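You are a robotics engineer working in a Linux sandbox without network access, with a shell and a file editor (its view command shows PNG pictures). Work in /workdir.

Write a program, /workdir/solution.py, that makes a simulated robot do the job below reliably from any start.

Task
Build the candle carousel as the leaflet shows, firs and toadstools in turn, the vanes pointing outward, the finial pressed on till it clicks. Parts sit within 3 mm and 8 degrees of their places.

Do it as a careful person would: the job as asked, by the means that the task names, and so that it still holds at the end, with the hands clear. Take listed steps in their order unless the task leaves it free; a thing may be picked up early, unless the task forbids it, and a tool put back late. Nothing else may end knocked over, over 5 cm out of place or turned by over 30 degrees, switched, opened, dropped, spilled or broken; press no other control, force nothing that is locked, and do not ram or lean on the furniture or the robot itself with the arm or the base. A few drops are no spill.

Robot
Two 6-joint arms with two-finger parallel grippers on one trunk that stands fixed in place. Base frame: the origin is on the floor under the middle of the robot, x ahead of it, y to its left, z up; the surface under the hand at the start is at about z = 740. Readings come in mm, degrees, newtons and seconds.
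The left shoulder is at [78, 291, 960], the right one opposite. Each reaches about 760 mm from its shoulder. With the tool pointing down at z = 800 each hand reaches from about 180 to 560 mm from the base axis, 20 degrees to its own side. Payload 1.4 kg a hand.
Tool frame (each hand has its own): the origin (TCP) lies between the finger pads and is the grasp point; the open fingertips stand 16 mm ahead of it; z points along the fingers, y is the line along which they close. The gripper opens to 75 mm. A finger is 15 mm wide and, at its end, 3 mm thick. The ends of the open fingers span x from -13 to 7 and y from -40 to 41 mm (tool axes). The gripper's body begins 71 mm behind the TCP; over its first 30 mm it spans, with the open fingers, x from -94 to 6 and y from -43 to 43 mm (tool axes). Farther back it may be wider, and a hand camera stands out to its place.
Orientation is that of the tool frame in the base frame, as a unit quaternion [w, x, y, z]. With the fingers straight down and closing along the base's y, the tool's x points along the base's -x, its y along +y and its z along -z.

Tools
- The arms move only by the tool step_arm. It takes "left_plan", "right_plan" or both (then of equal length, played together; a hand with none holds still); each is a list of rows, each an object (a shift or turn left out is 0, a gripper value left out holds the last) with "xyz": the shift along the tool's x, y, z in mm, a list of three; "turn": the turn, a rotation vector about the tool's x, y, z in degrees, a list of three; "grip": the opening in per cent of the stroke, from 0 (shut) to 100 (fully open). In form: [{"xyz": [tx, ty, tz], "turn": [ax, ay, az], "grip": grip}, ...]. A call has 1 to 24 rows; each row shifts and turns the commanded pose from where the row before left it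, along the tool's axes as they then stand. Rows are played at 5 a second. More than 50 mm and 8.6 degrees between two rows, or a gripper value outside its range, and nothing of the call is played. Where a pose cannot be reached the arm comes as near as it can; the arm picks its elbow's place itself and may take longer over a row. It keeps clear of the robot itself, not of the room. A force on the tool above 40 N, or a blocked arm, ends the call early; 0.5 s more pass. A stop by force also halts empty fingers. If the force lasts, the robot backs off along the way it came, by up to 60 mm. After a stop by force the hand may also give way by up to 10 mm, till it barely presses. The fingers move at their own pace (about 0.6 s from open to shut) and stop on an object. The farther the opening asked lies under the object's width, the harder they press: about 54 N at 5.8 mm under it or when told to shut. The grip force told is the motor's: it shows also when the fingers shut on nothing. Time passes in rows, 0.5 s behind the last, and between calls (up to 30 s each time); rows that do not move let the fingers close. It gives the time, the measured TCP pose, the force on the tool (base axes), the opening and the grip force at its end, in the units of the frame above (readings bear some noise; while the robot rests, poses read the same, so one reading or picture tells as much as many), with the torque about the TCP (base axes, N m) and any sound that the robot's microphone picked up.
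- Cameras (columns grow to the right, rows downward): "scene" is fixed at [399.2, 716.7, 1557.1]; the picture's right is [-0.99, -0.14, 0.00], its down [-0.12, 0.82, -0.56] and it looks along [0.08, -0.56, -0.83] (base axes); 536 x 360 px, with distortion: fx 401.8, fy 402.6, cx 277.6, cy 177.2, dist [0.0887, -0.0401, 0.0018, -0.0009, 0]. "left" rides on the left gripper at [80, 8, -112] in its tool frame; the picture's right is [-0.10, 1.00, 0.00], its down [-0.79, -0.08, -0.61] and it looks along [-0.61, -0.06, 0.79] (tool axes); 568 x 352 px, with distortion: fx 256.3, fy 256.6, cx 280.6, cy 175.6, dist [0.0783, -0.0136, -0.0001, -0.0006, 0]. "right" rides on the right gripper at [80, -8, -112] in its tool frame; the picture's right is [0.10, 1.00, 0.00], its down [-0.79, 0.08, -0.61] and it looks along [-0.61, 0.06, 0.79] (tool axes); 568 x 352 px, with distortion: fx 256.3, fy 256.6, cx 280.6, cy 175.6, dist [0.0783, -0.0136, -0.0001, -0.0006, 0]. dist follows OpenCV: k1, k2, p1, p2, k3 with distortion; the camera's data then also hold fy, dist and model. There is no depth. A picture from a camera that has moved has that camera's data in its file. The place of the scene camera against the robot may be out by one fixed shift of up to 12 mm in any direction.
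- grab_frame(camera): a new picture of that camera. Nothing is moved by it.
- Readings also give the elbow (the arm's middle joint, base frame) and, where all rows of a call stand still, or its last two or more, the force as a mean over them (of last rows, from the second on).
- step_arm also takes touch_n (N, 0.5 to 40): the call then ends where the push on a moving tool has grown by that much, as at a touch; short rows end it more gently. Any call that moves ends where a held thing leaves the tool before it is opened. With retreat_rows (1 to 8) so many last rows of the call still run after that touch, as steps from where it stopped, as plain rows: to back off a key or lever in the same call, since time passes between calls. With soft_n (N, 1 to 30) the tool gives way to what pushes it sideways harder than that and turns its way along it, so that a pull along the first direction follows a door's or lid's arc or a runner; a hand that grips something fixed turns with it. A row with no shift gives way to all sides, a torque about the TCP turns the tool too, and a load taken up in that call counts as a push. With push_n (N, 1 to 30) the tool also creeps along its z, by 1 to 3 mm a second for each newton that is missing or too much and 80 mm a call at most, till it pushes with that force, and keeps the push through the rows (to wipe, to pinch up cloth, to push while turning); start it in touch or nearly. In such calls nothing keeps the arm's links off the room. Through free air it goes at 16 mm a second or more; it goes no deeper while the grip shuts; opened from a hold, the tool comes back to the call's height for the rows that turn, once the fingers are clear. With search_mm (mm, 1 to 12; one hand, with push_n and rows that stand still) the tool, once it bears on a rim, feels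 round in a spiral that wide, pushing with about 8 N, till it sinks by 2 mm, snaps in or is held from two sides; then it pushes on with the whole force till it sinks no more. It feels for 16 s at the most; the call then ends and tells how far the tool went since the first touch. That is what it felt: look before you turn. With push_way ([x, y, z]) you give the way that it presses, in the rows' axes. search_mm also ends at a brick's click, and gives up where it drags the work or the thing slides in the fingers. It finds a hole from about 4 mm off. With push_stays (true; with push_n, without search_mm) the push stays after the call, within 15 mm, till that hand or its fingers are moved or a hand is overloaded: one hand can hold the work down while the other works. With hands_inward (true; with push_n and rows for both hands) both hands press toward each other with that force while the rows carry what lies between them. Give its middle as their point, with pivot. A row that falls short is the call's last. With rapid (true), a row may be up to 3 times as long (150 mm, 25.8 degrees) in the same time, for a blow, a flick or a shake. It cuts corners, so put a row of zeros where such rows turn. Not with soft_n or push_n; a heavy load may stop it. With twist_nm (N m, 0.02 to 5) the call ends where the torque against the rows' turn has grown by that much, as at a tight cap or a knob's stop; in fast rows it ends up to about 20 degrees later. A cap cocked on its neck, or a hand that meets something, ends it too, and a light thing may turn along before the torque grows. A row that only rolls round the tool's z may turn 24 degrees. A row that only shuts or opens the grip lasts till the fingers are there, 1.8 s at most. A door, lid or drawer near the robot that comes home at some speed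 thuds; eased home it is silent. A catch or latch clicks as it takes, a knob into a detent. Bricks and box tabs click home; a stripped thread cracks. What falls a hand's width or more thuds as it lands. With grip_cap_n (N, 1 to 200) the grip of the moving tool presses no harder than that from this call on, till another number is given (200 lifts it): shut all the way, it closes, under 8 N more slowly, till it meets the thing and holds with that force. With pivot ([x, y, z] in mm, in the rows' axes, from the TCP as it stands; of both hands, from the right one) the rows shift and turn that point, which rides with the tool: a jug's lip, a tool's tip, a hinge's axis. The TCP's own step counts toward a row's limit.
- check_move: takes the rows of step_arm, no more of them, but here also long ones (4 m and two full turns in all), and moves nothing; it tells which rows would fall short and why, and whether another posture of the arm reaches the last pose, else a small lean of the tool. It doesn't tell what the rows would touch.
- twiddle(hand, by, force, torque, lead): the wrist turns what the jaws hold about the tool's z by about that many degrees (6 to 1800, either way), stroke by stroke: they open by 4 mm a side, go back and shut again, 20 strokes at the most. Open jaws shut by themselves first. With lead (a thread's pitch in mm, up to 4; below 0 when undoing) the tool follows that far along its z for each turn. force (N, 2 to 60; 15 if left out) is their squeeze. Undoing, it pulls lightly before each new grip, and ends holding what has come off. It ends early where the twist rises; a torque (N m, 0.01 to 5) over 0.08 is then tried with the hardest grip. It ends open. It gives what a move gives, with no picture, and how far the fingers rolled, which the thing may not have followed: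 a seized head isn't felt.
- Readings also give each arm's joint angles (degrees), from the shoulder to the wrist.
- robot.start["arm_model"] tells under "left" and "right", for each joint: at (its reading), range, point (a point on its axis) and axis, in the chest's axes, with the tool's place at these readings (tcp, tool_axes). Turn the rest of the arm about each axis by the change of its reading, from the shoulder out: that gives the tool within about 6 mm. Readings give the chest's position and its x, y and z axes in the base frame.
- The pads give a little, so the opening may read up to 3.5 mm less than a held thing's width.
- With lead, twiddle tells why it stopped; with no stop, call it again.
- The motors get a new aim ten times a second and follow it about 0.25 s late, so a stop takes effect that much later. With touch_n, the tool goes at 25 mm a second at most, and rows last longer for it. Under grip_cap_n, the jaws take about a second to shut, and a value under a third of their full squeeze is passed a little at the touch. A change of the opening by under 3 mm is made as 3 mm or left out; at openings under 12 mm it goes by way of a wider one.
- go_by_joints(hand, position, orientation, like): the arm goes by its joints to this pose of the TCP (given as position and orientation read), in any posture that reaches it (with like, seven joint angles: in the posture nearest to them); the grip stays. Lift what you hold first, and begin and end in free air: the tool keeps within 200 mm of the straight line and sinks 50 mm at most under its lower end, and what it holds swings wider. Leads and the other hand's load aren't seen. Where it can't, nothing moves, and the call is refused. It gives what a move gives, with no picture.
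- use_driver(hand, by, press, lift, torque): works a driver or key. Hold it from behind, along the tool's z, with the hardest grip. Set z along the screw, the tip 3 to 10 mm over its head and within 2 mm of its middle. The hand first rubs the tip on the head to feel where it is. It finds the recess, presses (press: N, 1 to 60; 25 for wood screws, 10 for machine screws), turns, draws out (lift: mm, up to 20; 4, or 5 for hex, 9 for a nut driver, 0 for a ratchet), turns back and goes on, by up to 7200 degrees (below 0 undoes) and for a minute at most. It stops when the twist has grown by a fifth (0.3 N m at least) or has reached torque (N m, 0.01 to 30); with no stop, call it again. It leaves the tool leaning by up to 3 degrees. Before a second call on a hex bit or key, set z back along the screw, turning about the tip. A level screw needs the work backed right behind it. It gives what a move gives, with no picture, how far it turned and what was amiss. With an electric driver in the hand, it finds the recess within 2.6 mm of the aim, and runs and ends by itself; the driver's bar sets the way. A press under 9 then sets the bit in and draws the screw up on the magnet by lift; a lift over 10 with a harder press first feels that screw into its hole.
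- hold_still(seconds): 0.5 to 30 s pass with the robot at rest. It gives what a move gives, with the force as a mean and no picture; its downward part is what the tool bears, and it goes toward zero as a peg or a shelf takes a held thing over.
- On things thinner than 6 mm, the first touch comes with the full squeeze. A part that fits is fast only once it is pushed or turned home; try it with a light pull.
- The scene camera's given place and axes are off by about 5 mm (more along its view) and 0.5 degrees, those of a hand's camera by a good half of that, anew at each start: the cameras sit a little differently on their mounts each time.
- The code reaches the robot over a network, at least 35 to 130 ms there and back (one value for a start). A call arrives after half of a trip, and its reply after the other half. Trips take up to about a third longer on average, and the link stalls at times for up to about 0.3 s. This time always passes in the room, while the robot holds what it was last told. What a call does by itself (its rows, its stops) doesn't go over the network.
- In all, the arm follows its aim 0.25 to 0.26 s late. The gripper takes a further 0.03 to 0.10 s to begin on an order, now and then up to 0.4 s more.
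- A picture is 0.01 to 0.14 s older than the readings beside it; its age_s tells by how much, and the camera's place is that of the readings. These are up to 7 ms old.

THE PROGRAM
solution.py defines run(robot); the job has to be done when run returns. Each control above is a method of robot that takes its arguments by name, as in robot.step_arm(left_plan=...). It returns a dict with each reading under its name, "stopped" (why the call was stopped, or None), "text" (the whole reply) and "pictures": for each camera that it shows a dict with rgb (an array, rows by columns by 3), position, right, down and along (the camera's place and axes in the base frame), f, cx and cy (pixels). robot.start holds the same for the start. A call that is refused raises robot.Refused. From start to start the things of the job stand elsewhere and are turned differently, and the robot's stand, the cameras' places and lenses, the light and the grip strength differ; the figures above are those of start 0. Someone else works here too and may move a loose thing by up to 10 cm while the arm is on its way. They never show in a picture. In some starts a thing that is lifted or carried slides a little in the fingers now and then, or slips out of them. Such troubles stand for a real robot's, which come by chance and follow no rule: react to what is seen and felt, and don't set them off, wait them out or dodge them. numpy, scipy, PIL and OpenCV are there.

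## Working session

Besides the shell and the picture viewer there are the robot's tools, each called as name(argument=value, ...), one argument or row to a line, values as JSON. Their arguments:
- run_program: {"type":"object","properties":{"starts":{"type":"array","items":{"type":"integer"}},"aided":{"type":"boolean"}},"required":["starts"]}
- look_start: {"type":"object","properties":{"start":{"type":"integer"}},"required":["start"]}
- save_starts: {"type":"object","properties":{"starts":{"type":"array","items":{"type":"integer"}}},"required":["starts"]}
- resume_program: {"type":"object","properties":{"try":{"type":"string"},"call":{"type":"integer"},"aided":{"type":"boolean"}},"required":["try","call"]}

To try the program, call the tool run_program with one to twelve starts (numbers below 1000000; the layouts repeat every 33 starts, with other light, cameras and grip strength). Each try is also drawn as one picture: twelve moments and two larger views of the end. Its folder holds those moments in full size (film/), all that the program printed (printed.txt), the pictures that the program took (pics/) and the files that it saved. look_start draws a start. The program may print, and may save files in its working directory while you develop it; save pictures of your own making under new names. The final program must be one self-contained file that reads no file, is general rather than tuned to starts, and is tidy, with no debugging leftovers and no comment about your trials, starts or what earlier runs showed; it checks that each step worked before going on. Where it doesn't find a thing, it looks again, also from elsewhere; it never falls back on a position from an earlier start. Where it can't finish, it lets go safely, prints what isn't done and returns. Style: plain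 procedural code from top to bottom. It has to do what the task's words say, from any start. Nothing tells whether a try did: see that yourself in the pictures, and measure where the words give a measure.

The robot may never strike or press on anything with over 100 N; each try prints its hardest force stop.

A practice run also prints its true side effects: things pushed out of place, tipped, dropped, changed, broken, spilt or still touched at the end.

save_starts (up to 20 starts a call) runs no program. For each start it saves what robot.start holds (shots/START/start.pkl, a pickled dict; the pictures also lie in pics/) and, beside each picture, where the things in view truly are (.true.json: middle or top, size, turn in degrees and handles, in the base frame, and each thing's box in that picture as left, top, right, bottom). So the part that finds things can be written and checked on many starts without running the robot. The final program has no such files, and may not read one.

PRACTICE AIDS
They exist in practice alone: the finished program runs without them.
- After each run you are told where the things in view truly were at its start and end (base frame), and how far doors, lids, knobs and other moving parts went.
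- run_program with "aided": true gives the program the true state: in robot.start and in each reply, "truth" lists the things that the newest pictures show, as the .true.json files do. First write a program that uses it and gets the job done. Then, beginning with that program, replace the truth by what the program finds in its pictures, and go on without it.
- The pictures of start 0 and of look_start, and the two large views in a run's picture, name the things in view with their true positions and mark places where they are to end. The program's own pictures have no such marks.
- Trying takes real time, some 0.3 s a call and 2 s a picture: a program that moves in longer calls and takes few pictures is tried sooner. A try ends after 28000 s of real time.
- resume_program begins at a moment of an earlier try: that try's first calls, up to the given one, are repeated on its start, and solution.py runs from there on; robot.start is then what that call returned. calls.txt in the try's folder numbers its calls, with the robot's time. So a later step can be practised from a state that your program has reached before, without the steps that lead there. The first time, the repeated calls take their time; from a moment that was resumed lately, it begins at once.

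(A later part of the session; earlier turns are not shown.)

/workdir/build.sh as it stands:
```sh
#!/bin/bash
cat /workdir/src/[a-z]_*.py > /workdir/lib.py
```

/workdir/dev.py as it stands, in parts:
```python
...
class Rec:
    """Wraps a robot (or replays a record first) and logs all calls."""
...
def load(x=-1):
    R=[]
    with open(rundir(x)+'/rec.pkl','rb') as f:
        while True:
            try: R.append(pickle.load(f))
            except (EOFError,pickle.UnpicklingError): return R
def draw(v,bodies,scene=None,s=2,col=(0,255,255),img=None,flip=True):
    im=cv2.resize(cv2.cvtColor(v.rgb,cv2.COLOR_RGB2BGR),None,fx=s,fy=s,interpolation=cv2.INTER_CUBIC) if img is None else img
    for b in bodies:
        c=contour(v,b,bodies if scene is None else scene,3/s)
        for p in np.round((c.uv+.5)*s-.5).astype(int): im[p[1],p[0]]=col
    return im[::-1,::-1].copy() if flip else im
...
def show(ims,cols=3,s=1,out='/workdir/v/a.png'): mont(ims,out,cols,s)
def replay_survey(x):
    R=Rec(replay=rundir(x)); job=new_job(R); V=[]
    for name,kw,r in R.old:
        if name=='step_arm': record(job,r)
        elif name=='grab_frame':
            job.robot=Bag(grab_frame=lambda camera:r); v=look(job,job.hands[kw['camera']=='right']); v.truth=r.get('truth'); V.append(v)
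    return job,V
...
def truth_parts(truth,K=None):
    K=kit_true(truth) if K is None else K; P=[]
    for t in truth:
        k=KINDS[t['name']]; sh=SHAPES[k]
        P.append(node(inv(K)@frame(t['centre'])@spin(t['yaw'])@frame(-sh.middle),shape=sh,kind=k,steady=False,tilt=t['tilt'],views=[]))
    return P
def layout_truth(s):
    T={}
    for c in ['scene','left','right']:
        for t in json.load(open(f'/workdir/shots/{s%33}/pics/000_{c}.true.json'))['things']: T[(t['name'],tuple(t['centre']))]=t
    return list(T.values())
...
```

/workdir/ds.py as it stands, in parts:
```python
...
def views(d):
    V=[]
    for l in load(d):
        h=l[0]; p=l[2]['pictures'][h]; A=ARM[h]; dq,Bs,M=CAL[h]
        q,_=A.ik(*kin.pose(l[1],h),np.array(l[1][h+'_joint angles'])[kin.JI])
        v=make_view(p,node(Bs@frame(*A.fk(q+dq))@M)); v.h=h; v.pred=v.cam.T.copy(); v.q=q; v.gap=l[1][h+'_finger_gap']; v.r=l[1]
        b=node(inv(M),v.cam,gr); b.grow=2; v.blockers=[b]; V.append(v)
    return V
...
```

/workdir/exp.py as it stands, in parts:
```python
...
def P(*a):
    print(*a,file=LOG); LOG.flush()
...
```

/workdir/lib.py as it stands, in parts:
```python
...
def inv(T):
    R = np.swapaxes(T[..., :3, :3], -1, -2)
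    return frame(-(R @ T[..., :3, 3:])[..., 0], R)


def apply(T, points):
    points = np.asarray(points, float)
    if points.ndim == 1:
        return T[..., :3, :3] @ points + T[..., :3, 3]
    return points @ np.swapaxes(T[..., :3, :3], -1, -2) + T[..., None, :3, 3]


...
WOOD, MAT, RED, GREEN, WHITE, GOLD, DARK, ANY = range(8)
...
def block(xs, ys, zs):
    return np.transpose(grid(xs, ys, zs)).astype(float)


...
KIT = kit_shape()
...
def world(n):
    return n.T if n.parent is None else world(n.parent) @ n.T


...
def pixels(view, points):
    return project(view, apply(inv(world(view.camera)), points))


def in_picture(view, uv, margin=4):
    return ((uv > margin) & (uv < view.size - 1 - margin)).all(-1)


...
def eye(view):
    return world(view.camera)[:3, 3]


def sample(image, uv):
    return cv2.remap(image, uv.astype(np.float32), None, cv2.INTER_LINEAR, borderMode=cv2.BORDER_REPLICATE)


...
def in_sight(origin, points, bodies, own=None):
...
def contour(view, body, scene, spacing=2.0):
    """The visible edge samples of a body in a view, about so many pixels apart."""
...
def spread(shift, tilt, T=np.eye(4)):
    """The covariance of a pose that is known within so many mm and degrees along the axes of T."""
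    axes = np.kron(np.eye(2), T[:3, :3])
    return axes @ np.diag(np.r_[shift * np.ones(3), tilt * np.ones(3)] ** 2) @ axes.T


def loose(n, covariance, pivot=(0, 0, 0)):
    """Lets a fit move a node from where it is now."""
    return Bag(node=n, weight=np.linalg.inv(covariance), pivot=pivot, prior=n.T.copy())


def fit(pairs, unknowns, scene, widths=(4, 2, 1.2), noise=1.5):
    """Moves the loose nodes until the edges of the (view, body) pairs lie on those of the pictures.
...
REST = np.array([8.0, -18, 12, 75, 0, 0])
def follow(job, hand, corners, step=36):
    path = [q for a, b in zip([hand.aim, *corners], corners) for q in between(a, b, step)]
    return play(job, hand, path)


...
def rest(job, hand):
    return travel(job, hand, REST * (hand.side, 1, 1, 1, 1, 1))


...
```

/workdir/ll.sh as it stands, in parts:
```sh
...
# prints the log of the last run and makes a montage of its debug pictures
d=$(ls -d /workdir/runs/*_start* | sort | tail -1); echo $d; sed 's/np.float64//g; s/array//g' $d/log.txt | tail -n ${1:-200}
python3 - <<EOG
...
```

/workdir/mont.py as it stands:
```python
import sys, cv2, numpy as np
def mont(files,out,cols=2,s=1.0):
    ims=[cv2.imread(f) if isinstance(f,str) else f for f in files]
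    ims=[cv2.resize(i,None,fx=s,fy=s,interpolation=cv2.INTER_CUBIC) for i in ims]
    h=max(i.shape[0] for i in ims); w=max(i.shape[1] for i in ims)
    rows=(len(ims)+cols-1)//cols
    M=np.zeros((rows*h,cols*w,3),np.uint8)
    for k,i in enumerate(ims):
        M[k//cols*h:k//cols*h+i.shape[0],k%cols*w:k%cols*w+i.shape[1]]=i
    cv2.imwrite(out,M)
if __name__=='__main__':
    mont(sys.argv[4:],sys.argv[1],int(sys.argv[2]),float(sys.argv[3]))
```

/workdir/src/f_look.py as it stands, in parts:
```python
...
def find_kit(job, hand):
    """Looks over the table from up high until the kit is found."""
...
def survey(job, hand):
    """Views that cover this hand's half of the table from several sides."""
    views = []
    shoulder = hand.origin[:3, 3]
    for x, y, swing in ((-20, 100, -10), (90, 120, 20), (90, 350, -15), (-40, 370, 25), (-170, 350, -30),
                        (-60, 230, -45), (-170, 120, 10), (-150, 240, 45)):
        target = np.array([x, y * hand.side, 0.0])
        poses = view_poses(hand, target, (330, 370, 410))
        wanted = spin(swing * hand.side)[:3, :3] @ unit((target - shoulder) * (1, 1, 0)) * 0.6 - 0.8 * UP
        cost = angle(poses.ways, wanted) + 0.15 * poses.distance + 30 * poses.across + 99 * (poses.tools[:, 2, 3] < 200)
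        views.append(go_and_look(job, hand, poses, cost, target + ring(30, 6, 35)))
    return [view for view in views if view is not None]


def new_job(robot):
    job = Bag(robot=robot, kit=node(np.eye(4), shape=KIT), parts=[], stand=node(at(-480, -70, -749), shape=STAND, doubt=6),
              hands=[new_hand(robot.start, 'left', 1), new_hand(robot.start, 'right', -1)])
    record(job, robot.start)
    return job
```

View /workdir/v/a.png

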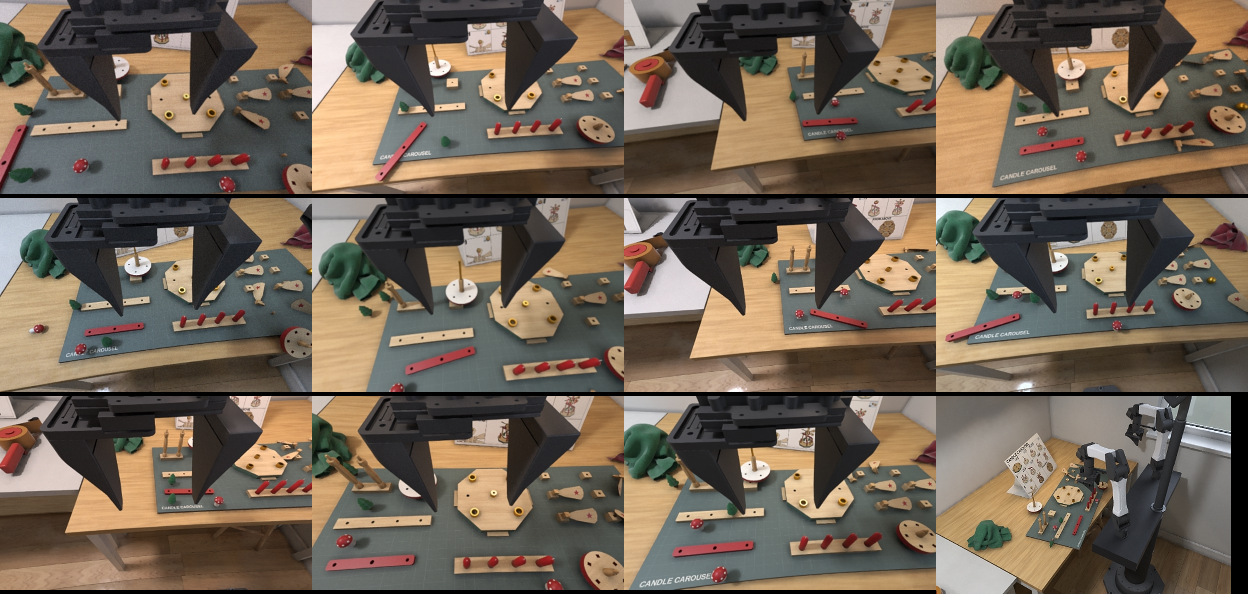

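```bash
cd /workdir; python3 - <<'EOF'
s=open('src/f_look.py').read()
s=s.replace("""((-20, 100, -10), (90, 120, 20), (90, 350, -15), (-40, 370, 25), (-170, 350, -30),
                        (-60, 230, -45), (-170, 120, 10), (-150, 240, 45)):""","""((-20, 100, -10), (90, 120, 20), (90, 350, -15), (-40, 370, 25), (-150, 240, 45),
                        (-200, 380, 70), (-170, 120, 10), (-170, 350, -30), (0, 420, -50), (-60, 230, -45),
                        (-200, 200, -80)):""")
open('src/f_look.py','w').write(s)
EOF
./build.sh
cat > solution.py <<'EOF'
import sys; sys.path.insert(0,'/workdir')
from exp import *
def run(robot):
    R=Rec(robot); job=new_job(R); job.views=[]
    for h in job.hands: follow(job,h,[REST*(h.side,1,1,1,1,1)])
    for h in job.hands:
        job.views+=[find_kit(job,h)]+survey(job,h); rest(job,h)
    P(len(job.views),[round(float(v.match),2) for v in job.views])
EOF
```

```text
(no output)
```

run_program(
  starts=[33,34,35,36,37,39,40,41,42,43,44,45],
)

```text
start 33: the program ran to its end; ended at 90 s after 58 calls; force stops 0; side effects: none; picture: runs/018_start33/film.png
truly, at the start (base frame, mm): spindle turntable middle [552.0, 271.0, 824.0], turned 108.0 degrees; fir figure middle [421.0, 462.0, 776.0], turned 140.0 degrees; toadstool figure middle [285.0, 304.0, 769.0], turned 102.0 degrees; fir figure middle [281.0, 404.0, 776.0], turned -67.0 degrees; toadstool figure middle [235.0, 29.0, 769.0], turned 115.0 degrees; turned pillar middle [474.0, 419.0, 810.0], turned -90.0 degrees; turned pillar middle [474.0, 363.0, 810.0], turned -90.0 degrees; top beam middle [309.0, 460.0, 753.0], turned 3.0 degrees; small candle middle [274.0, 141.0, 780.0], turned -90.0 degrees; small candle middle [274.0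, 91.0, 780.0], turned -90.0 degrees; small candle middle [274.0, 41.0, 780.0], turned -90.0 degrees; small candle middle [274.0, -9.0, 780.0], turned -90.0 degrees; fan hub middle [227.0, -124.0, 773.0], turned 18.0 degrees; fan vane middle [372.0, -89.0, 761.0], turned -127.0 degrees; fan vane middle [440.0, -134.0, 764.0], turned -90.0 degrees; fan vane middle [551.0, -80.0, 753.0], turned 174.0 degrees
truly, at the end (base frame, mm): spindle turntable middle [552.0, 271.0, 824.0], turned 108.0 degrees; fir figure middle [421.0, 462.0, 776.0], turned 140.0 degrees; toadstool figure middle [285.0, 304.0, 769.0], turned 102.0 degrees; fir figure middle [281.0, 404.0, 776.0], turned -67.0 degrees; toadstool figure middle [235.0, 29.0, 769.0], turned 115.0 degrees; turned pillar middle [474.0, 419.0, 810.0], turned -90.0 degrees; turned pillar middle [474.0, 363.0, 810.0], turned -90.0 degrees; top beam middle [309.0, 460.0, 753.0], turned 3.0 degrees; small candle middle [274.0, 141.0, 780.0], turned -90.0 degrees; small candle middle [274.0, 91.0, 780.0], turned -90.0 degrees; small candle middle [274.0, 41.0, 780.0], turned -90.0 degrees; small candle middle [274.0, -9.0, 780.0], turned -90.0 degrees; fan hub middle [227.0, -124.0, 773.0], turned 18.0 degrees; fan vane middle [372.0, -89.0, 761.0], turned -127.0 degrees; fan vane middle [440.0, -134.0, 764.0], turned -90.0 degrees; fan vane middle [551.0, -80.0, 753.0], turned 174.0 degrees

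start 34: the program ran to its end; ended at 81 s after 53 calls; force stops 0; side effects: none; picture: runs/018_start34/film.png
truly, at the start (base frame, mm): spindle turntable middle [640.0, 201.0, 824.0], turned 153.0 degrees; fir figure middle [532.0, 383.0, 776.0], turned 39.0 degrees; toadstool figure middle [445.0, 295.0, 769.0], turned -173.0 degrees; fir figure middle [439.0, 227.0, 776.0], turned -123.0 degrees; toadstool figure middle [343.0, 240.0, 769.0], turned 91.0 degrees; turned pillar middle [574.0, 369.0, 810.0], turned -90.0 degrees; turned pillar middle [574.0, 313.0, 810.0], turned -90.0 degrees; top beam middle [389.0, 281.0, 753.0], turned -90.0 degrees; small candle middle [374.0, 91.0, 780.0], turned -90.0 degrees; small candle middle [374.0, 41.0, 780.0], turned -90.0 degrees; small candle middle [374.0, -9.0, 780.0], turned -90.0 degrees; small candle middle [374.0, -59.0, 780.0], turned -90.0 degrees; fan hub middle [305.0, -150.0, 766.0], turned 152.0 degrees; fan vane middle [474.0, -184.0, 764.0], turned -90.0 degrees; fan vane middle [540.0, -184.0, 764.0], turned -90.0 degrees; fan vane middle [663.0, -152.0, 750.0], turned 64.0 degrees
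truly, at the end (base frame, mm): spindle turntable middle [640.0, 201.0, 824.0], turned 153.0 degrees; fir figure middle [532.0, 383.0, 776.0], turned 39.0 degrees; toadstool figure middle [445.0, 295.0, 769.0], turned -173.0 degrees; fir figure middle [439.0, 227.0, 776.0], turned -123.0 degrees; toadstool figure middle [343.0, 240.0, 769.0], turned 91.0 degrees; turned pillar middle [574.0, 369.0, 810.0], turned -90.0 degrees; turned pillar middle [574.0, 313.0, 810.0], turned -90.0 degrees; top beam middle [389.0, 281.0, 753.0], turned -90.0 degrees; small candle middle [374.0, 91.0, 780.0], turned -90.0 degrees; small candle middle [374.0, 41.0, 780.0], turned -90.0 degrees; small candle middle [374.0, -9.0, 780.0], turned -90.0 degrees; small candle middle [374.0, -59.0, 780.0], turned -90.0 degrees; fan hub middle [305.0, -150.0, 766.0], turned 152.0 degrees; fan vane middle [474.0, -184.0, 764.0], turned -90.0 degrees; fan vane middle [540.0, -184.0, 764.0], turned -90.0 degrees; fan vane middle [663.0, -152.0, 750.0], turned 64.0 degrees

start 35: the program ran to its end; ended at 91 s after 55 calls; force stops 0; side effects: none; picture: runs/018_start35/film.png
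truly, at the start (base frame, mm): spindle turntable middle [476.0, 369.0, 824.0], turned -7.0 degrees; fir figure middle [295.0, 536.0, 776.0], turned -72.0 degrees; toadstool figure middle [277.0, 463.0, 769.0], turned 26.0 degrees; fir figure middle [350.0, 458.0, 776.0], turned 134.0 degrees; toadstool figure middle [197.0, 517.0, 769.0], turned -25.0 degrees; turned pillar middle [424.0, 519.0, 810.0], turned -90.0 degrees; turned pillar middle [424.0, 463.0, 810.0], turned -90.0 degrees; top beam middle [264.0, 577.0, 749.0], turned -2.0 degrees; small candle middle [224.0, 241.0, 780.0], turned -90.0 degrees; small candle middle [224.0, 191.0, 780.0], turned -90.0 degrees; small candle middle [224.0, 141.0, 780.0], turned -90.0 degrees; small candle middle [224.0, 91.0, 780.0], turned -90.0 degrees; fan hub middle [227.0, 14.0, 773.0], turned -113.0 degrees; fan vane middle [324.0, -34.0, 764.0], turned -90.0 degrees; fan vane middle [390.0, -34.0, 764.0], turned -90.0 degrees; fan vane middle [456.0, -34.0, 764.0], turned -90.0 degrees
truly, at the end (base frame, mm): spindle turntable middle [476.0, 369.0, 824.0], turned -7.0 degrees; fir figure middle [295.0, 536.0, 776.0], turned -72.0 degrees; toadstool figure middle [277.0, 463.0, 769.0], turned 26.0 degrees; fir figure middle [350.0, 458.0, 776.0], turned 134.0 degrees; toadstool figure middle [197.0, 517.0, 769.0], turned -25.0 degrees; turned pillar middle [424.0, 519.0, 810.0], turned -90.0 degrees; turned pillar middle [424.0, 463.0, 810.0], turned -90.0 degrees; top beam middle [264.0, 577.0, 749.0], turned -2.0 degrees; small candle middle [224.0, 241.0, 780.0], turned -90.0 degrees; small candle middle [224.0, 191.0, 780.0], turned -90.0 degrees; small candle middle [224.0, 141.0, 780.0], turned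 -90.0 degrees; small candle middle [224.0, 91.0, 780.0], turned -90.0 degrees; fan hub middle [227.0, 14.0, 773.0], turned -113.0 degrees; fan vane middle [324.0, -34.0, 764.0], turned -90.0 degrees; fan vane middle [390.0, -34.0, 764.0], turned -90.0 degrees; fan vane middle [456.0, -34.0, 764.0], turned -90.0 degrees

start 36: the program ran to its end; ended at 80 s after 53 calls; force stops 0; side effects: none; picture: runs/018_start36/film.png
truly, at the start (base frame, mm): spindle turntable middle [607.0, 421.0, 815.0], turned -6.0 degrees; fir figure middle [424.0, 512.0, 779.0], turned -90.0 degrees; toadstool figure middle [475.0, 480.0, 769.0], turned 3.0 degrees; fir figure middle [305.0, 381.0, 776.0], turned -146.0 degrees; toadstool figure middle [597.0, 507.0, 769.0], turned 45.0 degrees; turned pillar middle [524.0, 519.0, 810.0], turned -90.0 degrees; turned pillar middle [524.0, 463.0, 810.0], turned -90.0 degrees; top beam middle [306.0, 493.0, 753.0], turned -33.0 degrees; small candle middle [324.0, 241.0, 780.0], turned -90.0 degrees; small candle middle [324.0, 191.0, 780.0], turned -90.0 degrees; small candle middle [324.0, 141.0, 780.0], turned -90.0 degrees; small candle middle [324.0, 91.0, 780.0], turned -90.0 degrees; fan hub middle [314.0, -11.0, 773.0], turned 35.0 degrees; fan vane middle [424.0, -34.0, 764.0], turned -90.0 degrees; fan vane middle [490.0, -34.0, 764.0], turned -90.0 degrees; fan vane middle [590.0, 19.0, 751.0], turned -38.0 degrees
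truly, at the end (base frame, mm): spindle turntable middle [607.0, 421.0, 815.0], turned -6.0 degrees; fir figure middle [424.0, 512.0, 779.0], turned -90.0 degrees; toadstool figure middle [475.0, 480.0, 769.0], turned 3.0 degrees; fir figure middle [305.0, 381.0, 776.0], turned -146.0 degrees; toadstool figure middle [597.0, 507.0, 769.0], turned 45.0 degrees; turned pillar middle [524.0, 519.0, 810.0], turned -90.0 degrees; turned pillar middle [524.0, 463.0, 810.0], turned -90.0 degrees; top beam middle [306.0, 493.0, 753.0], turned -33.0 degrees; small candle middle [324.0, 241.0, 780.0], turned -90.0 degrees; small candle middle [324.0, 191.0, 780.0], turned -90.0 degrees; small candle middle [324.0, 141.0, 780.0], turned -90.0 degrees; small candle middle [324.0, 91.0, 780.0], turned -90.0 degrees; fan hub middle [314.0, -11.0, 773.0], turned 35.0 degrees; fan vane middle [424.0, -34.0, 764.0], turned -90.0 degrees; fan vane middle [490.0, -34.0, 764.0], turned -90.0 degrees; fan vane middle [590.0, 19.0, 751.0], turned -38.0 degrees

start 37: the program ran to its end; ended at 83 s after 52 calls; force stops 0; side effects: none; picture: runs/018_start37/film.png
truly, at the start (base frame, mm): spindle turntable middle [628.0, 204.0, 824.0], turned 37.0 degrees; fir figure middle [581.0, 439.0, 767.0], turned 135.0 degrees; fir figure middle [415.0, 471.0, 751.0], turned 39.0 degrees; toadstool figure middle [339.0, 143.0, 769.0], turned -147.0 degrees; turned pillar middle [574.0, 369.0, 810.0], turned -90.0 degrees; turned pillar middle [574.0, 313.0, 810.0], turned -90.0 degrees; top beam middle [389.0, 281.0, 753.0], turned -90.0 degrees; small candle middle [374.0, 91.0, 780.0], turned -90.0 degrees; small candle middle [374.0, 41.0, 780.0], turned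 -90.0 degrees; small candle middle [374.0, -9.0, 780.0], turned -90.0 degrees; small candle middle [374.0, -59.0, 780.0], turned -90.0 degrees; fan hub middle [325.0, -146.0, 773.0], turned -144.0 degrees; fan vane middle [474.0, -184.0, 764.0], turned -90.0 degrees; fan vane middle [540.0, -184.0, 764.0], turned -90.0 degrees; fan vane middle [633.0, -165.0, 757.0], turned 139.0 degrees; fan vane middle [505.0, -314.0, 759.0], turned -124.0 degrees
truly, at the end (base frame, mm): spindle turntable middle [628.0, 204.0, 824.0], turned 37.0 degrees; fir figure middle [581.0, 439.0, 767.0], turned 135.0 degrees; toadstool figure middle [433.0, 315.0, 769.0], turned 118.0 degrees; fir figure middle [415.0, 471.0, 751.0], turned 39.0 degrees; toadstool figure middle [339.0, 143.0, 769.0], turned -147.0 degrees; turned pillar middle [574.0, 369.0, 810.0], turned -90.0 degrees; turned pillar middle [574.0, 313.0, 810.0], turned -90.0 degrees; top beam middle [389.0, 281.0, 753.0], turned -90.0 degrees; small candle middle [374.0, 91.0, 780.0], turned -90.0 degrees; small candle middle [374.0, 41.0, 780.0], turned -90.0 degrees; small candle middle [374.0, -9.0, 780.0], turned -90.0 degrees; small candle middle [374.0, -59.0, 780.0], turned -90.0 degrees; fan hub middle [325.0, -146.0, 773.0], turned -144.0 degrees; fan vane middle [474.0, -184.0, 764.0], turned -90.0 degrees; fan vane middle [540.0, -184.0, 764.0], turned -90.0 degrees; fan vane middle [633.0, -165.0, 757.0], turned 139.0 degrees

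start 39: the program ran to its end; ended at 81 s after 52 calls; force stops 0; side effects: none; picture: runs/018_start39/film.png
truly, at the start (base frame, mm): spindle turntable middle [624.0, 221.0, 824.0], turned -21.0 degrees; fir figure middle [475.0, 423.0, 767.0], turned -126.0 degrees; toadstool figure middle [438.0, 288.0, 759.0], turned -98.0 degrees; fir figure middle [507.0, 320.0, 776.0], turned 170.0 degrees; toadstool figure middle [316.0, 320.0, 760.0], turned 37.0 degrees; turned pillar middle [574.0, 369.0, 810.0], turned -90.0 degrees; turned pillar middle [574.0, 313.0, 810.0], turned -90.0 degrees; top beam middle [367.0, 330.0, 753.0], turned 87.0 degrees; small candle middle [374.0, 91.0, 780.0], turned -90.0 degrees; small candle middle [374.0, 41.0, 780.0], turned -90.0 degrees; small candle middle [374.0, -9.0, 780.0], turned -90.0 degrees; small candle middle [374.0, -59.0, 780.0], turned -90.0 degrees; fan hub middle [347.0, -176.0, 773.0], turned 47.0 degrees; fan vane middle [493.0, -199.0, 759.0], turned -86.0 degrees; fan vane middle [540.0, -184.0, 764.0], turned -90.0 degrees; fan vane middle [606.0, -184.0, 764.0], turned -90.0 degrees
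truly, at the end (base frame, mm): spindle turntable middle [624.0, 221.0, 824.0], turned -21.0 degrees; fir figure middle [475.0, 423.0, 767.0], turned -126.0 degrees; toadstool figure middle [438.0, 288.0, 759.0], turned -98.0 degrees; fir figure middle [507.0, 320.0, 776.0], turned 170.0 degrees; toadstool figure middle [316.0, 320.0, 760.0], turned 37.0 degrees; turned pillar middle [574.0, 369.0, 810.0], turned -90.0 degrees; turned pillar middle [574.0, 313.0, 810.0], turned -90.0 degrees; top beam middle [367.0, 330.0, 753.0], turned 87.0 degrees; small candle middle [374.0, 91.0, 780.0], turned -90.0 degrees; small candle middle [374.0, 41.0, 780.0], turned -90.0 degrees; small candle middle [374.0, -9.0, 780.0], turned -90.0 degrees; small candle middle [374.0, -59.0, 780.0], turned -90.0 degrees; fan hub middle [347.0, -176.0, 773.0], turned 47.0 degrees; fan vane middle [493.0, -199.0, 759.0], turned -86.0 degrees; fan vane middle [540.0, -184.0, 764.0], turned -90.0 degrees; fan vane middle [606.0, -184.0, 764.0], turned -90.0 degrees

start 40: the program ran to its end; ended at 87 s after 53 calls; force stops 0; side effects: none; picture: runs/018_start40/film.png
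truly, at the start (base frame, mm): spindle turntable middle [474.0, 366.0, 824.0], turned -90.0 degrees; fir figure middle [336.0, 506.0, 776.0], turned -64.0 degrees; toadstool figure middle [331.0, 443.0, 769.0], turned 77.0 degrees; fir figure middle [410.0, 485.0, 776.0], turned -1.0 degrees; toadstool figure middle [562.0, 436.0, 760.0], turned -30.0 degrees; turned pillar middle [474.0, 519.0, 810.0], turned -90.0 degrees; turned pillar middle [474.0, 463.0, 810.0], turned -90.0 degrees; top beam middle [289.0, 431.0, 753.0], turned -90.0 degrees; small candle middle [274.0, 241.0, 780.0], turned -90.0 degrees; small candle middle [274.0, 191.0, 780.0], turned -90.0 degrees; small candle middle [274.0, 141.0, 780.0], turned -90.0 degrees; small candle middle [274.0, 91.0, 780.0], turned -90.0 degrees; fan hub middle [251.0, 16.0, 773.0], turned 51.0 degrees; fan vane middle [374.0, -34.0, 764.0], turned -90.0 degrees; fan vane middle [467.0, 6.0, 759.0], turned 74.0 degrees; fan vane middle [552.0, -30.0, 750.0], turned 124.0 degrees
truly, at the end (base frame, mm): spindle turntable middle [474.0, 366.0, 824.0], turned -90.0 degrees; fir figure middle [336.0, 506.0, 776.0], turned -64.0 degrees; toadstool figure middle [331.0, 443.0, 769.0], turned 77.0 degrees; fir figure middle [410.0, 485.0, 776.0], turned -1.0 degrees; toadstool figure middle [562.0, 436.0, 760.0], turned -30.0 degrees; turned pillar middle [474.0, 519.0, 810.0], turned -90.0 degrees; turned pillar middle [474.0, 463.0, 810.0], turned -90.0 degrees; top beam middle [289.0, 431.0, 753.0], turned -90.0 degrees; small candle middle [274.0, 241.0, 780.0], turned -90.0 degrees; small candle middle [274.0, 191.0, 780.0], turned -90.0 degrees; small candle middle [274.0, 141.0, 780.0], turned -90.0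 degrees; small candle middle [274.0, 91.0, 780.0], turned -90.0 degrees; fan hub middle [251.0, 16.0, 773.0], turned 51.0 degrees; fan vane middle [374.0, -34.0, 764.0], turned -90.0 degrees; fan vane middle [467.0, 6.0, 759.0], turned 74.0 degrees; fan vane middle [552.0, -30.0, 750.0], turned 124.0 degrees

start 41: the program ran to its end; ended at 84 s after 53 calls; force stops 0; side effects: none; picture: runs/018_start41/film.png
truly, at the start (base frame, mm): spindle turntable middle [574.0, 366.0, 824.0], turned -90.0 degrees; fir figure middle [523.0, 508.0, 776.0], turned -71.0 degrees; toadstool figure middle [427.0, 420.0, 769.0], turned 156.0 degrees; fir figure middle [371.0, 385.0, 776.0], turned 172.0 degrees; toadstool figure middle [350.0, 292.0, 769.0], turned -140.0 degrees; turned pillar middle [574.0, 519.0, 810.0], turned -90.0 degrees; turned pillar middle [574.0, 463.0, 810.0], turned -90.0 degrees; top beam middle [365.0, 520.0, 753.0], turned -51.0 degrees; small candle middle [374.0, 241.0, 780.0], turned -90.0 degrees; small candle middle [374.0, 191.0, 780.0], turned -90.0 degrees; small candle middle [374.0, 141.0, 780.0], turned -90.0 degrees; small candle middle [374.0, 91.0, 780.0], turned -90.0 degrees; fan hub middle [372.0, 11.0, 773.0], turned -171.0 degrees; fan vane middle [474.0, -34.0, 764.0], turned -90.0 degrees; fan vane middle [540.0, -34.0, 764.0], turned -90.0 degrees; fan vane middle [645.0, 23.0, 751.0], turned -34.0 degrees
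truly, at the end (base frame, mm): spindle turntable middle [574.0, 366.0, 824.0], turned -90.0 degrees; fir figure middle [523.0, 508.0, 776.0], turned -71.0 degrees; toadstool figure middle [427.0, 420.0, 769.0], turned 156.0 degrees; fir figure middle [371.0, 385.0, 776.0], turned 172.0 degrees; toadstool figure middle [350.0, 292.0, 769.0], turned -140.0 degrees; turned pillar middle [574.0, 519.0, 810.0], turned -90.0 degrees; turned pillar middle [574.0, 463.0, 810.0], turned -90.0 degrees; top beam middle [365.0, 520.0, 753.0], turned -51.0 degrees; small candle middle [374.0, 241.0, 780.0], turned -90.0 degrees; small candle middle [374.0, 191.0, 780.0], turned -90.0 degrees; small candle middle [374.0, 141.0, 780.0], turned -90.0 degrees; small candle middle [374.0, 91.0, 780.0], turned -90.0 degrees; fan hub middle [372.0, 11.0, 773.0], turned -171.0 degrees; fan vane middle [474.0, -34.0, 764.0], turned -90.0 degrees; fan vane middle [540.0, -34.0, 764.0], turned -90.0 degrees; fan vane middle [645.0, 23.0, 751.0], turned -34.0 degrees

start 42: the program ran to its end; ended at 90 s after 54 calls; force stops 0; side effects: none; picture: runs/018_start42/film.png
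truly, at the start (base frame, mm): spindle turntable middle [583.0, 312.0, 824.0], turned -65.0 degrees; fir figure middle [459.0, 465.0, 776.0], turned -144.0 degrees; toadstool figure middle [373.0, 402.0, 769.0], turned 2.0 degrees; fir figure middle [443.0, 394.0, 776.0], turned 129.0 degrees; toadstool figure middle [296.0, 308.0, 769.0], turned 46.0 degrees; turned pillar middle [524.0, 469.0, 810.0], turned -90.0 degrees; turned pillar middle [524.0, 413.0, 810.0], turned -90.0 degrees; top beam middle [339.0, 381.0, 753.0], turned -90.0 degrees; small candle middle [324.0, 191.0, 780.0], turned -90.0 degrees; small candle middle [324.0, 141.0, 780.0], turned -90.0 degrees; small candle middle [324.0, 91.0, 780.0], turned -90.0 degrees; small candle middle [324.0, 41.0, 780.0], turned -90.0 degrees; fan hub middle [334.0, -74.0, 773.0], turned -90.0 degrees; fan vane middle [424.0, -84.0, 764.0], turned -90.0 degrees; fan vane middle [286.0, 32.0, 759.0], turned -97.0 degrees; fan vane middle [548.0, -105.0, 759.0], turned -124.0 degrees
truly, at the end (base frame, mm): spindle turntable middle [583.0, 312.0, 824.0], turned -65.0 degrees; fir figure middle [459.0, 465.0, 776.0], turned -144.0 degrees; toadstool figure middle [373.0, 402.0, 769.0], turned 2.0 degrees; fir figure middle [443.0, 394.0, 776.0], turned 129.0 degrees; toadstool figure middle [296.0, 308.0, 769.0], turned 46.0 degrees; turned pillar middle [524.0, 469.0, 810.0], turned -90.0 degrees; turned pillar middle [524.0, 413.0, 810.0], turned -90.0 degrees; top beam middle [339.0, 381.0, 753.0], turned -90.0 degrees; small candle middle [324.0, 191.0, 780.0], turned -90.0 degrees; small candle middle [324.0, 141.0, 780.0], turned -90.0 degrees; small candle middle [324.0, 91.0, 780.0], turned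 -90.0 degrees; small candle middle [324.0, 41.0, 780.0], turned -90.0 degrees; fan hub middle [334.0, -74.0, 773.0], turned -90.0 degrees; fan vane middle [424.0, -84.0, 764.0], turned -90.0 degrees; fan vane middle [286.0, 32.0, 759.0], turned -97.0 degrees; fan vane middle [548.0, -105.0, 759.0], turned -124.0 degrees

start 43: the program ran to its end; ended at 85 s after 53 calls; force stops 0; side effects: none; picture: runs/018_start43/film.png
truly, at the start (base frame, mm): spindle turntable middle [612.0, 354.0, 824.0], turned -171.0 degrees; fir figure middle [462.0, 601.0, 767.0], turned -133.0 degrees; toadstool figure middle [474.0, 458.0, 771.0], turned -90.0 degrees; fir figure middle [370.0, 399.0, 776.0], turned 36.0 degrees; toadstool figure middle [326.0, 236.0, 769.0], turned 68.0 degrees; turned pillar middle [574.0, 519.0, 810.0], turned -90.0 degrees; turned pillar middle [574.0, 463.0, 810.0], turned -90.0 degrees; top beam middle [396.0, 546.0, 753.0], turned 93.0 degrees; small candle middle [374.0, 241.0, 780.0], turned -90.0 degrees; small candle middle [374.0, 191.0, 780.0], turned -90.0 degrees; small candle middle [374.0, 141.0, 780.0], turned -90.0 degrees; small candle middle [374.0, 91.0, 780.0], turned -90.0 degrees; fan hub middle [341.0, -7.0, 773.0], turned 1.0 degrees; fan vane middle [478.0, 1.0, 760.0], turned 87.0 degrees; fan vane middle [540.0, -34.0, 764.0], turned -90.0 degrees; fan vane middle [674.0, -65.0, 754.0], turned 17.0 degrees
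truly, at the end (base frame, mm): spindle turntable middle [612.0, 354.0, 824.0], turned -171.0 degrees; fir figure middle [462.0, 601.0, 767.0], turned -133.0 degrees; toadstool figure middle [474.0, 458.0, 771.0], turned -90.0 degrees; fir figure middle [370.0, 399.0, 776.0], turned 36.0 degrees; toadstool figure middle [326.0, 236.0, 769.0], turned 68.0 degrees; turned pillar middle [574.0, 519.0, 810.0], turned -90.0 degrees; turned pillar middle [574.0, 463.0, 810.0], turned -90.0 degrees; top beam middle [396.0, 546.0, 753.0], turned 93.0 degrees; small candle middle [374.0, 241.0, 780.0], turned -90.0 degrees; small candle middle [374.0, 191.0, 780.0], turned -90.0 degrees; small candle middle [374.0, 141.0, 780.0], turned -90.0 degrees; small candle middle [374.0, 91.0, 780.0], turned -90.0 degrees; fan hub middle [341.0, -7.0, 773.0], turned 1.0 degrees; fan vane middle [478.0, 1.0, 760.0], turned 87.0 degrees; fan vane middle [540.0, -34.0, 764.0], turned -90.0 degrees; fan vane middle [674.0, -65.0, 754.0], turned 17.0 degrees

start 44: the program ran to its end; ended at 86 s after 54 calls; force stops 0; side effects: none; picture: runs/018_start44/film.png
truly, at the start (base frame, mm): spindle turntable middle [614.0, 258.0, 815.0], turned -49.0 degrees; fir figure middle [384.0, 446.0, 776.0], turned -70.0 degrees; toadstool figure middle [470.0, 326.0, 769.0], turned -179.0 degrees; fir figure middle [379.0, 299.0, 776.0], turned 129.0 degrees; toadstool figure middle [301.0, 270.0, 769.0], turned -164.0 degrees; turned pillar middle [524.0, 419.0, 810.0], turned -90.0 degrees; turned pillar middle [524.0, 363.0, 810.0], turned -90.0 degrees; top beam middle [339.0, 331.0, 753.0], turned -90.0 degrees; small candle middle [324.0, 141.0, 780.0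], turned -90.0 degrees; small candle middle [324.0, 91.0, 780.0], turned -90.0 degrees; small candle middle [324.0, 41.0, 780.0], turned -90.0 degrees; small candle middle [324.0, -9.0, 780.0], turned -90.0 degrees; fan hub middle [310.0, -92.0, 773.0], turned 69.0 degrees; fan vane middle [421.0, -141.0, 755.0], turned -64.0 degrees; fan vane middle [490.0, -134.0, 764.0], turned -90.0 degrees; fan vane middle [647.0, -78.0, 750.0], turned -66.0 degrees
truly, at the end (base frame, mm): spindle turntable middle [614.0, 258.0, 815.0], turned -49.0 degrees; fir figure middle [384.0, 446.0, 776.0], turned -70.0 degrees; toadstool figure middle [470.0, 326.0, 769.0], turned -179.0 degrees; fir figure middle [379.0, 299.0, 776.0], turned 129.0 degrees; toadstool figure middle [301.0, 270.0, 769.0], turned -164.0 degrees; turned pillar middle [524.0, 419.0, 810.0], turned -90.0 degrees; turned pillar middle [524.0, 363.0, 810.0], turned -90.0 degrees; top beam middle [339.0, 331.0, 753.0], turned -90.0 degrees; small candle middle [324.0, 141.0, 780.0], turned -90.0 degrees; small candle middle [324.0, 91.0, 780.0], turned -90.0 degrees; small candle middle [324.0, 41.0, 780.0], turned -90.0 degrees; small candle middle [324.0, -9.0, 780.0], turned -90.0 degrees; fan hub middle [310.0, -92.0, 773.0], turned 69.0 degrees; fan vane middle [421.0, -141.0, 755.0], turned -64.0 degrees; fan vane middle [490.0, -134.0, 764.0], turned -90.0 degrees; fan vane middle [647.0, -78.0, 750.0], turned -66.0 degrees

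start 45: the program ran to its end; ended at 86 s after 52 calls; force stops 0; side effects: none; picture: runs/018_start45/film.png
truly, at the start (base frame, mm): spindle turntable middle [611.0, 205.0, 824.0], turned 120.0 degrees; fir figure middle [474.0, 398.0, 776.0], turned -118.0 degrees; toadstool figure middle [421.0, 501.0, 750.0], turned 174.0 degrees; fir figure middle [350.0, 294.0, 776.0], turned 72.0 degrees; toadstool figure middle [340.0, 353.0, 769.0], turned -69.0 degrees; turned pillar middle [574.0, 369.0, 810.0], turned -90.0 degrees; turned pillar middle [574.0, 313.0, 810.0], turned -90.0 degrees; top beam middle [389.0, 281.0, 753.0], turned -90.0 degrees; small candle middle [374.0, 91.0, 780.0], turned -90.0 degrees; small candle middle [374.0, 41.0, 780.0], turned -90.0 degrees; small candle middle [374.0, -9.0, 780.0], turned -90.0 degrees; small candle middle [374.0, -59.0, 780.0], turned -90.0 degrees; fan hub middle [297.0, -178.0, 765.0], turned 79.0 degrees; fan vane middle [450.0, -170.0, 759.0], turned -24.0 degrees; fan vane middle [540.0, -184.0, 764.0], turned -90.0 degrees; fan vane middle [606.0, -184.0, 764.0], turned -90.0 degrees
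truly, at the end (base frame, mm): spindle turntable middle [611.0, 205.0, 824.0], turned 120.0 degrees; fir figure middle [474.0, 398.0, 776.0], turned -118.0 degrees; toadstool figure middle [421.0, 501.0, 750.0], turned 174.0 degrees; fir figure middle [350.0, 294.0, 776.0], turned 72.0 degrees; toadstool figure middle [340.0, 353.0, 769.0], turned -69.0 degrees; turned pillar middle [574.0, 369.0, 810.0], turned -90.0 degrees; turned pillar middle [574.0, 313.0, 810.0], turned -90.0 degrees; top beam middle [389.0, 281.0, 753.0], turned -90.0 degrees; small candle middle [374.0, 91.0, 780.0], turned -90.0 degrees; small candle middle [374.0, 41.0, 780.0], turned -90.0 degrees; small candle middle [374.0, -9.0, 780.0], turned -90.0 degrees; small candle middle [374.0, -59.0, 780.0], turned -90.0 degrees; fan hub middle [297.0, -178.0, 765.0], turned 79.0 degrees; fan vane middle [450.0, -170.0, 759.0], turned -24.0 degrees; fan vane middle [540.0, -184.0, 764.0], turned -90.0 degrees; fan vane middle [606.0, -184.0, 764.0], turned -90.0 degrees
```

```bash
cd /workdir; for d in runs/018_*; do echo $d $(cat $d/log.txt); done | tr -d ' ' | sed 's/0\././g'
```

```text
runs/018_start3323[.64,.61,.71,.66,.73,.69,.62,.61,.62,.68,.69,.62,.65,.76,.64,.61,.64,.66,.65,.59,.65,.62,.64]
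runs/018_start3424[.74,.68,.78,.73,.77,.77,.79,.77,.79,.72,.73,.73,.71,.6,.11,.61,.64,.66,.74,.67,.71,.65,.59,.59]
runs/018_start3524[.75,.72,.87,.7,.72,.8,.86,.81,.81,.56,.72,.83,.71,.69,.76,.7,.67,.73,.74,.7,.66,.69,.65,.76]
runs/018_start3624[.74,.74,.79,.76,.77,.78,.67,.77,.76,.74,.73,.73,.66,.67,.73,.7,.68,.73,.69,.72,.67,.73,.69,.65]
runs/018_start3724[.62,.59,.65,.65,.7,.66,.74,.66,.61,.61,.63,.63,.73,.66,.73,.64,.65,.7,.81,.74,.7,.69,.68,.65]
runs/018_start3924[.66,.61,.67,.66,.71,.67,.75,.68,.65,.62,.67,.63,.75,.7,.75,.68,.64,.72,.73,.75,.74,.72,.65,.69]
runs/018_start4024[.64,.64,.68,.54,.62,.67,.85,.58,.69,.61,.62,.63,.55,.6,.65,.6,.59,.61,.6,.59,.61,.64,.58,.58]
runs/018_start4124[.72,.72,.73,.57,.68,.74,.76,.74,.75,.72,.69,.71,.67,.65,.66,.65,.63,.66,.66,.7,.67,.71,.64,.61]
runs/018_start4224[.72,.71,.79,.69,.79,.8,.77,.79,.77,.75,.76,.74,.68,.69,.78,.7,.68,.69,.78,.71,.73,.72,.68,.67]
runs/018_start4324[.71,.66,.76,.66,.72,.76,.71,.72,.75,.73,.69,.69,.76,.72,.76,.71,.68,.71,.75,.74,.76,.76,.72,.68]
runs/018_start4424[.69,.68,.76,.7,.78,.73,.76,.74,.72,.69,.73,.69,.68,.69,.74,.68,.65,.7,.69,.71,.69,.7,.68,.7]
runs/018_start4524[.75,.67,.73,.72,.75,.77,.82,.79,.84,.75,.75,.69,.76,.73,.74,.73,.61,.71,.71,.75,.72,.73,.67,.71]
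```

```bash
cd /workdir; mkdir -p ds; cat >> dev.py <<'EOF'
def cache_survey(d):
    s=int(d.split('start')[-1]); job,V=replay_survey(d); job.robot=None
    for v in V: v.image=None; v.likeness=None
    pickle.dump((job,V),open(f'/workdir/ds/{s%33}.pkl','wb'))
def survey_of(s):
    job,V=pickle.load(open(f'/workdir/ds/{s%33}.pkl','rb')); job.kit.shape=KIT
    for v in V: v.image=cv2.GaussianBlur(v.rgb.astype(np.float32),(0,0),0.6)
    job.views=[v for v in V if v.found]; return job
EOF
export OMP_NUM_THREADS=1 OPENBLAS_NUM_THREADS=1; ls -d runs/018_* | xargs -P2 -I{} python3 -c "from dev import *; cache_survey('/workdir/{}')"
cat > t.py <<'EOF'
from dev import *
import matplotlib
EOF
python3 t.py 2>&1 | tail -1
cat > t.py <<'EOF'
from dev import *
ims=[]
for s in (0,1,2,3,4,6,7,8,9,10,11,12):
    job=survey_of(s); v=job.views[-3]; ims.append(draw(v,[],s=1))
show(ims,3,.9)
EOF
python3 t.py
```

```text
ModuleNotFoundError: No module named 'matplotlib'
```

View /workdir/v/a.png

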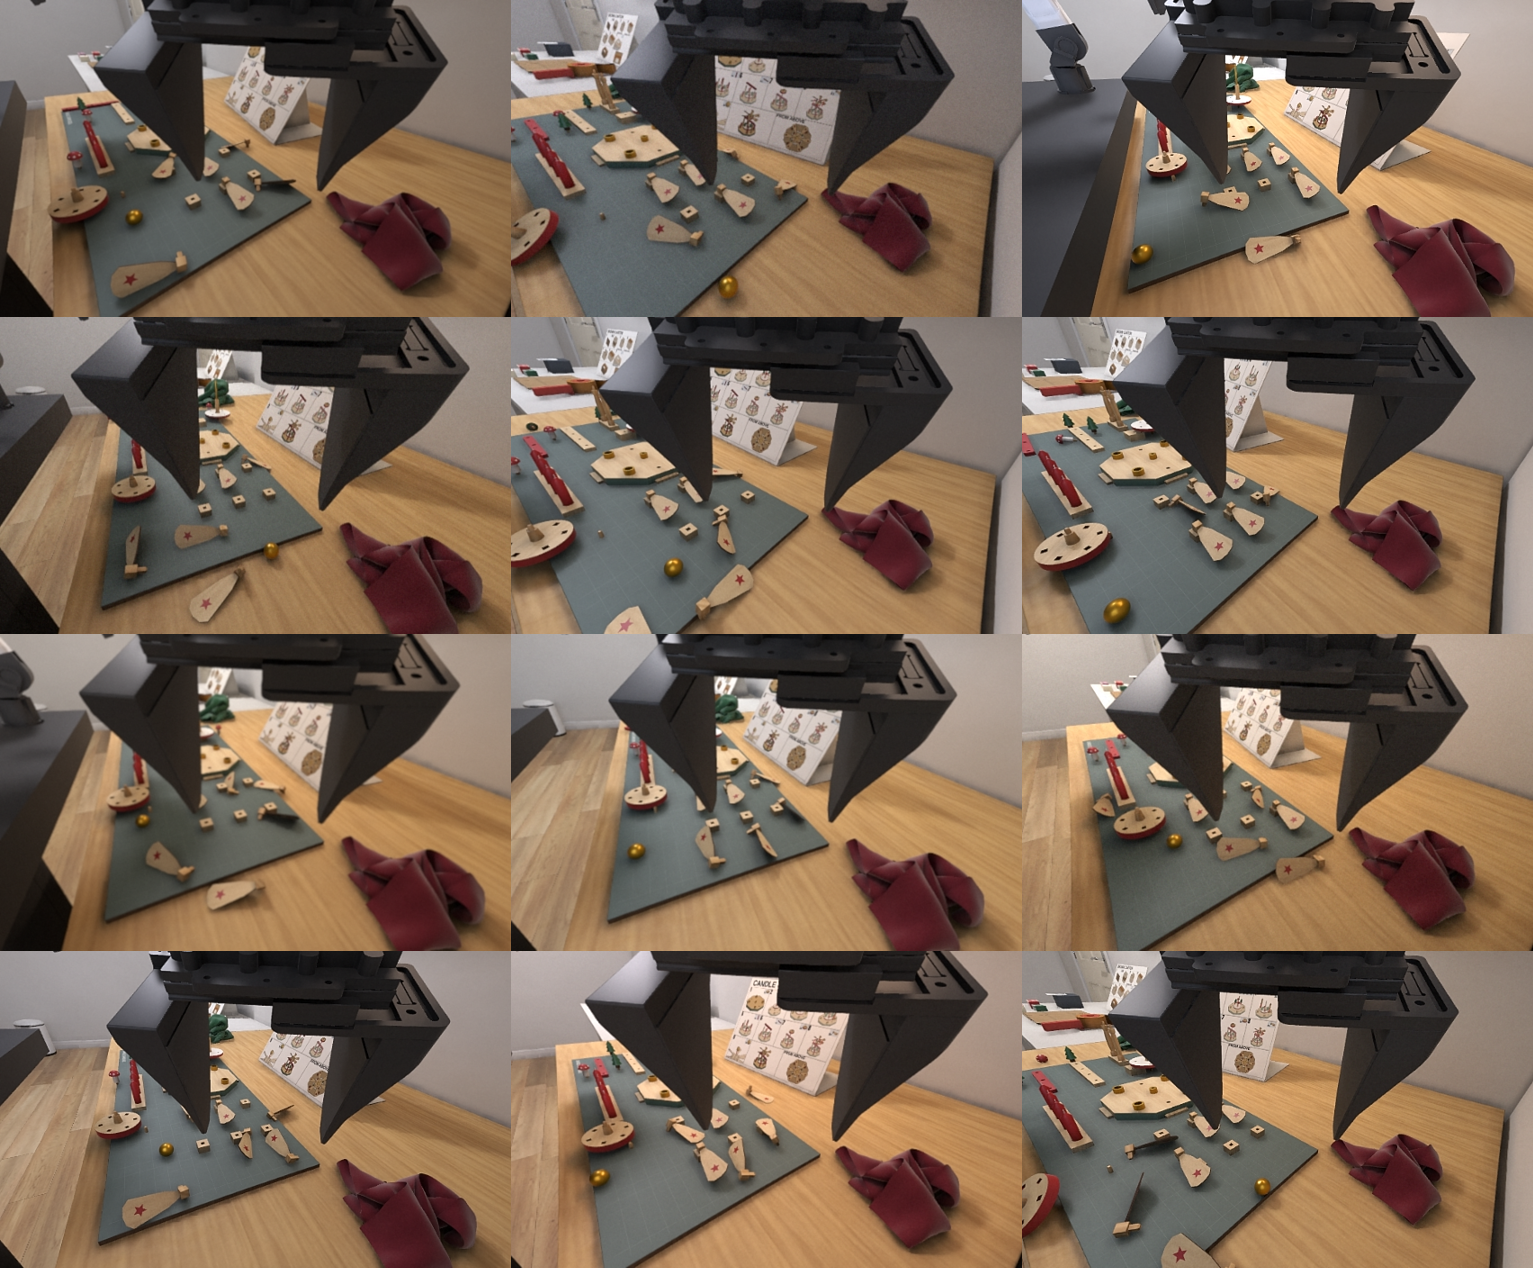

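```bash
cd /workdir; cat > t.py <<'EOF'
from dev import *
S={k:[] for k in 'WOOD MAT RED GREEN WHITE GOLD DARK TABLE'.split()}; names=list(S)
for s in (0,1,2,3,4,6,7,8,9,10,11,12):
    job=survey_of(s); parts=[p for p in truth_parts(layout_truth(s)) if p.tilt<5]; sc=[job.kit,*parts]
    for p in parts: fit([(v,p) for v in job.views],[loose(p,spread((2,2,.5),(1,1,2)))],sc,(3,1.5))
    refs=[]
    for v in job.views:
        g=block(np.arange(-200,110,12),np.arange(-390,391,12),0); uv=pixels(v,g); ok=in_picture(v,uv)&(apply(inv(world(v.camera)),g)[:,2]>50); ok[ok]=in_sight(eye(v),g[ok],[*v.blockers,*sc])
        ref=np.median(sample(v.image,uv[ok][None])[0],0); refs.append([*ref,ok.sum()])
        def add(k,uv): 
            if len(uv): S[k].append(np.log((sample(v.image,uv[None])[0]+4)/(ref+4)))
        add('MAT',uv[ok][::5])
        g=block(np.arange(130,180,12),np.arange(-390,391,12),-9); uv=pixels(v,g); ok=in_picture(v,uv); ok[ok]=in_sight(eye(v),g[ok],[*v.blockers,*sc]); add('TABLE',uv[ok])
        for b in sc:
            c=contour(v,b,sc)
            for m,side in((c.left,-1),(c.right,1)):
                for k in range(7):
                    if k!=MAT: add(names[k],(c.uv+side*1.8*c.normal)[m==k])
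    refs=np.array(refs); print(s,refs[:,3].min(),*[(np.log(r[:,:2]/r[:,1:3]).mean(0),np.log(r[:,:2]/r[:,1:3]).std(0),r[:,1].min().round(),r[:,1].max().round()) for r in(refs[:11],refs[12:])])
ims=[]
for k,L in S.items():
    L=np.concatenate(L); a,b,l=L[:,0]-L[:,1],L[:,1]-L[:,2],L.mean(1)
    for x,y,rx,ry in((a,b,(-1,2),(-1,2)),(a,l,(-1,2),(-2,1))):
        H=np.histogram2d(y,x,100,(ry,rx))[0][::-1]; im=cv2.applyColorMap(np.uint8(255*(H/H.max())**.35),cv2.COLORMAP_TURBO); im=cv2.resize(im,(240,240),interpolation=0)
        for t in range(0,240,40): im[t,::4]=255; im[::4,t]=255
        cv2.putText(im,k,(130,20),0,.6,(255,255,255)); ims.append(im)
show(ims[::2]+ims[1::2],4)
EOF
python3 t.py | sed 's/np.float64//g; s/array//g'
```

```text
0 130.0 (([-0.08,  0.04]), ([0.02, 0.02]), (74.0), (112.0)) (([-0.05,  0.06]), ([0.02, 0.01]), (73.0), (109.0))
1 231.0 (([-0.1 ,  0.01]), ([0.01, 0.02]), (78.0), (110.0)) (([-0.07,  0.01]), ([0.01, 0.01]), (90.0), (112.0))
2 89.0 (([-0.05,  0.03]), ([0.01, 0.01]), (76.0), (125.0)) (([-0.04,  0.05]), ([0.01, 0.02]), (82.0), (114.0))
3 102.0 (([-0.05,  0.07]), ([0.01, 0.02]), (83.0), (114.0)) (([-0.05,  0.06]), ([0.01, 0.02]), (78.0), (108.0))
4 223.0 (([-0.06,  0.07]), ([0.02, 0.02]), (80.0), (104.0)) (([-0.07,  0.03]), ([0.01, 0.01]), (92.0), (109.0))
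6 208.0 (([-0.08,  0.04]), ([0.01, 0.01]), (79.0), (102.0)) (([-0.07,  0.03]), ([0.01, 0.02]), (91.0), (110.0))
7 103.0 (([-0.06,  0.04]), ([0.01, 0.02]), (83.0), (125.0)) (([-0.01,  0.11]), ([0.01, 0.02]), (76.0), (107.0))
8 114.0 (([-0.02,  0.08]), ([0.01, 0.02]), (78.0), (103.0)) (([-0.05,  0.05]), ([0.  , 0.01]), (92.0), (128.0))
9 134.0 (([-0.06,  0.07]), ([0.01, 0.02]), (77.0), (121.0)) (([-0.01,  0.11]), ([0.01, 0.02]), (89.0), (120.0))
10 144.0 (([-0.04,  0.05]), ([0.01, 0.02]), (80.0), (124.0)) (([-0.06,  0.02]), ([0.01, 0.02]), (93.0), (114.0))
11 183.0 (([0.01, 0.11]), ([0.02, 0.02]), (95.0), (126.0)) (([0.  , 0.08]), ([0.01, 0.01]), (105.0), (128.0))
12 203.0 (([-0.05,  0.07]), ([0.02, 0.02]), (77.0), (106.0)) (([-0.04,  0.07]), ([0.01, 0.01]), (93.0), (122.0))
```

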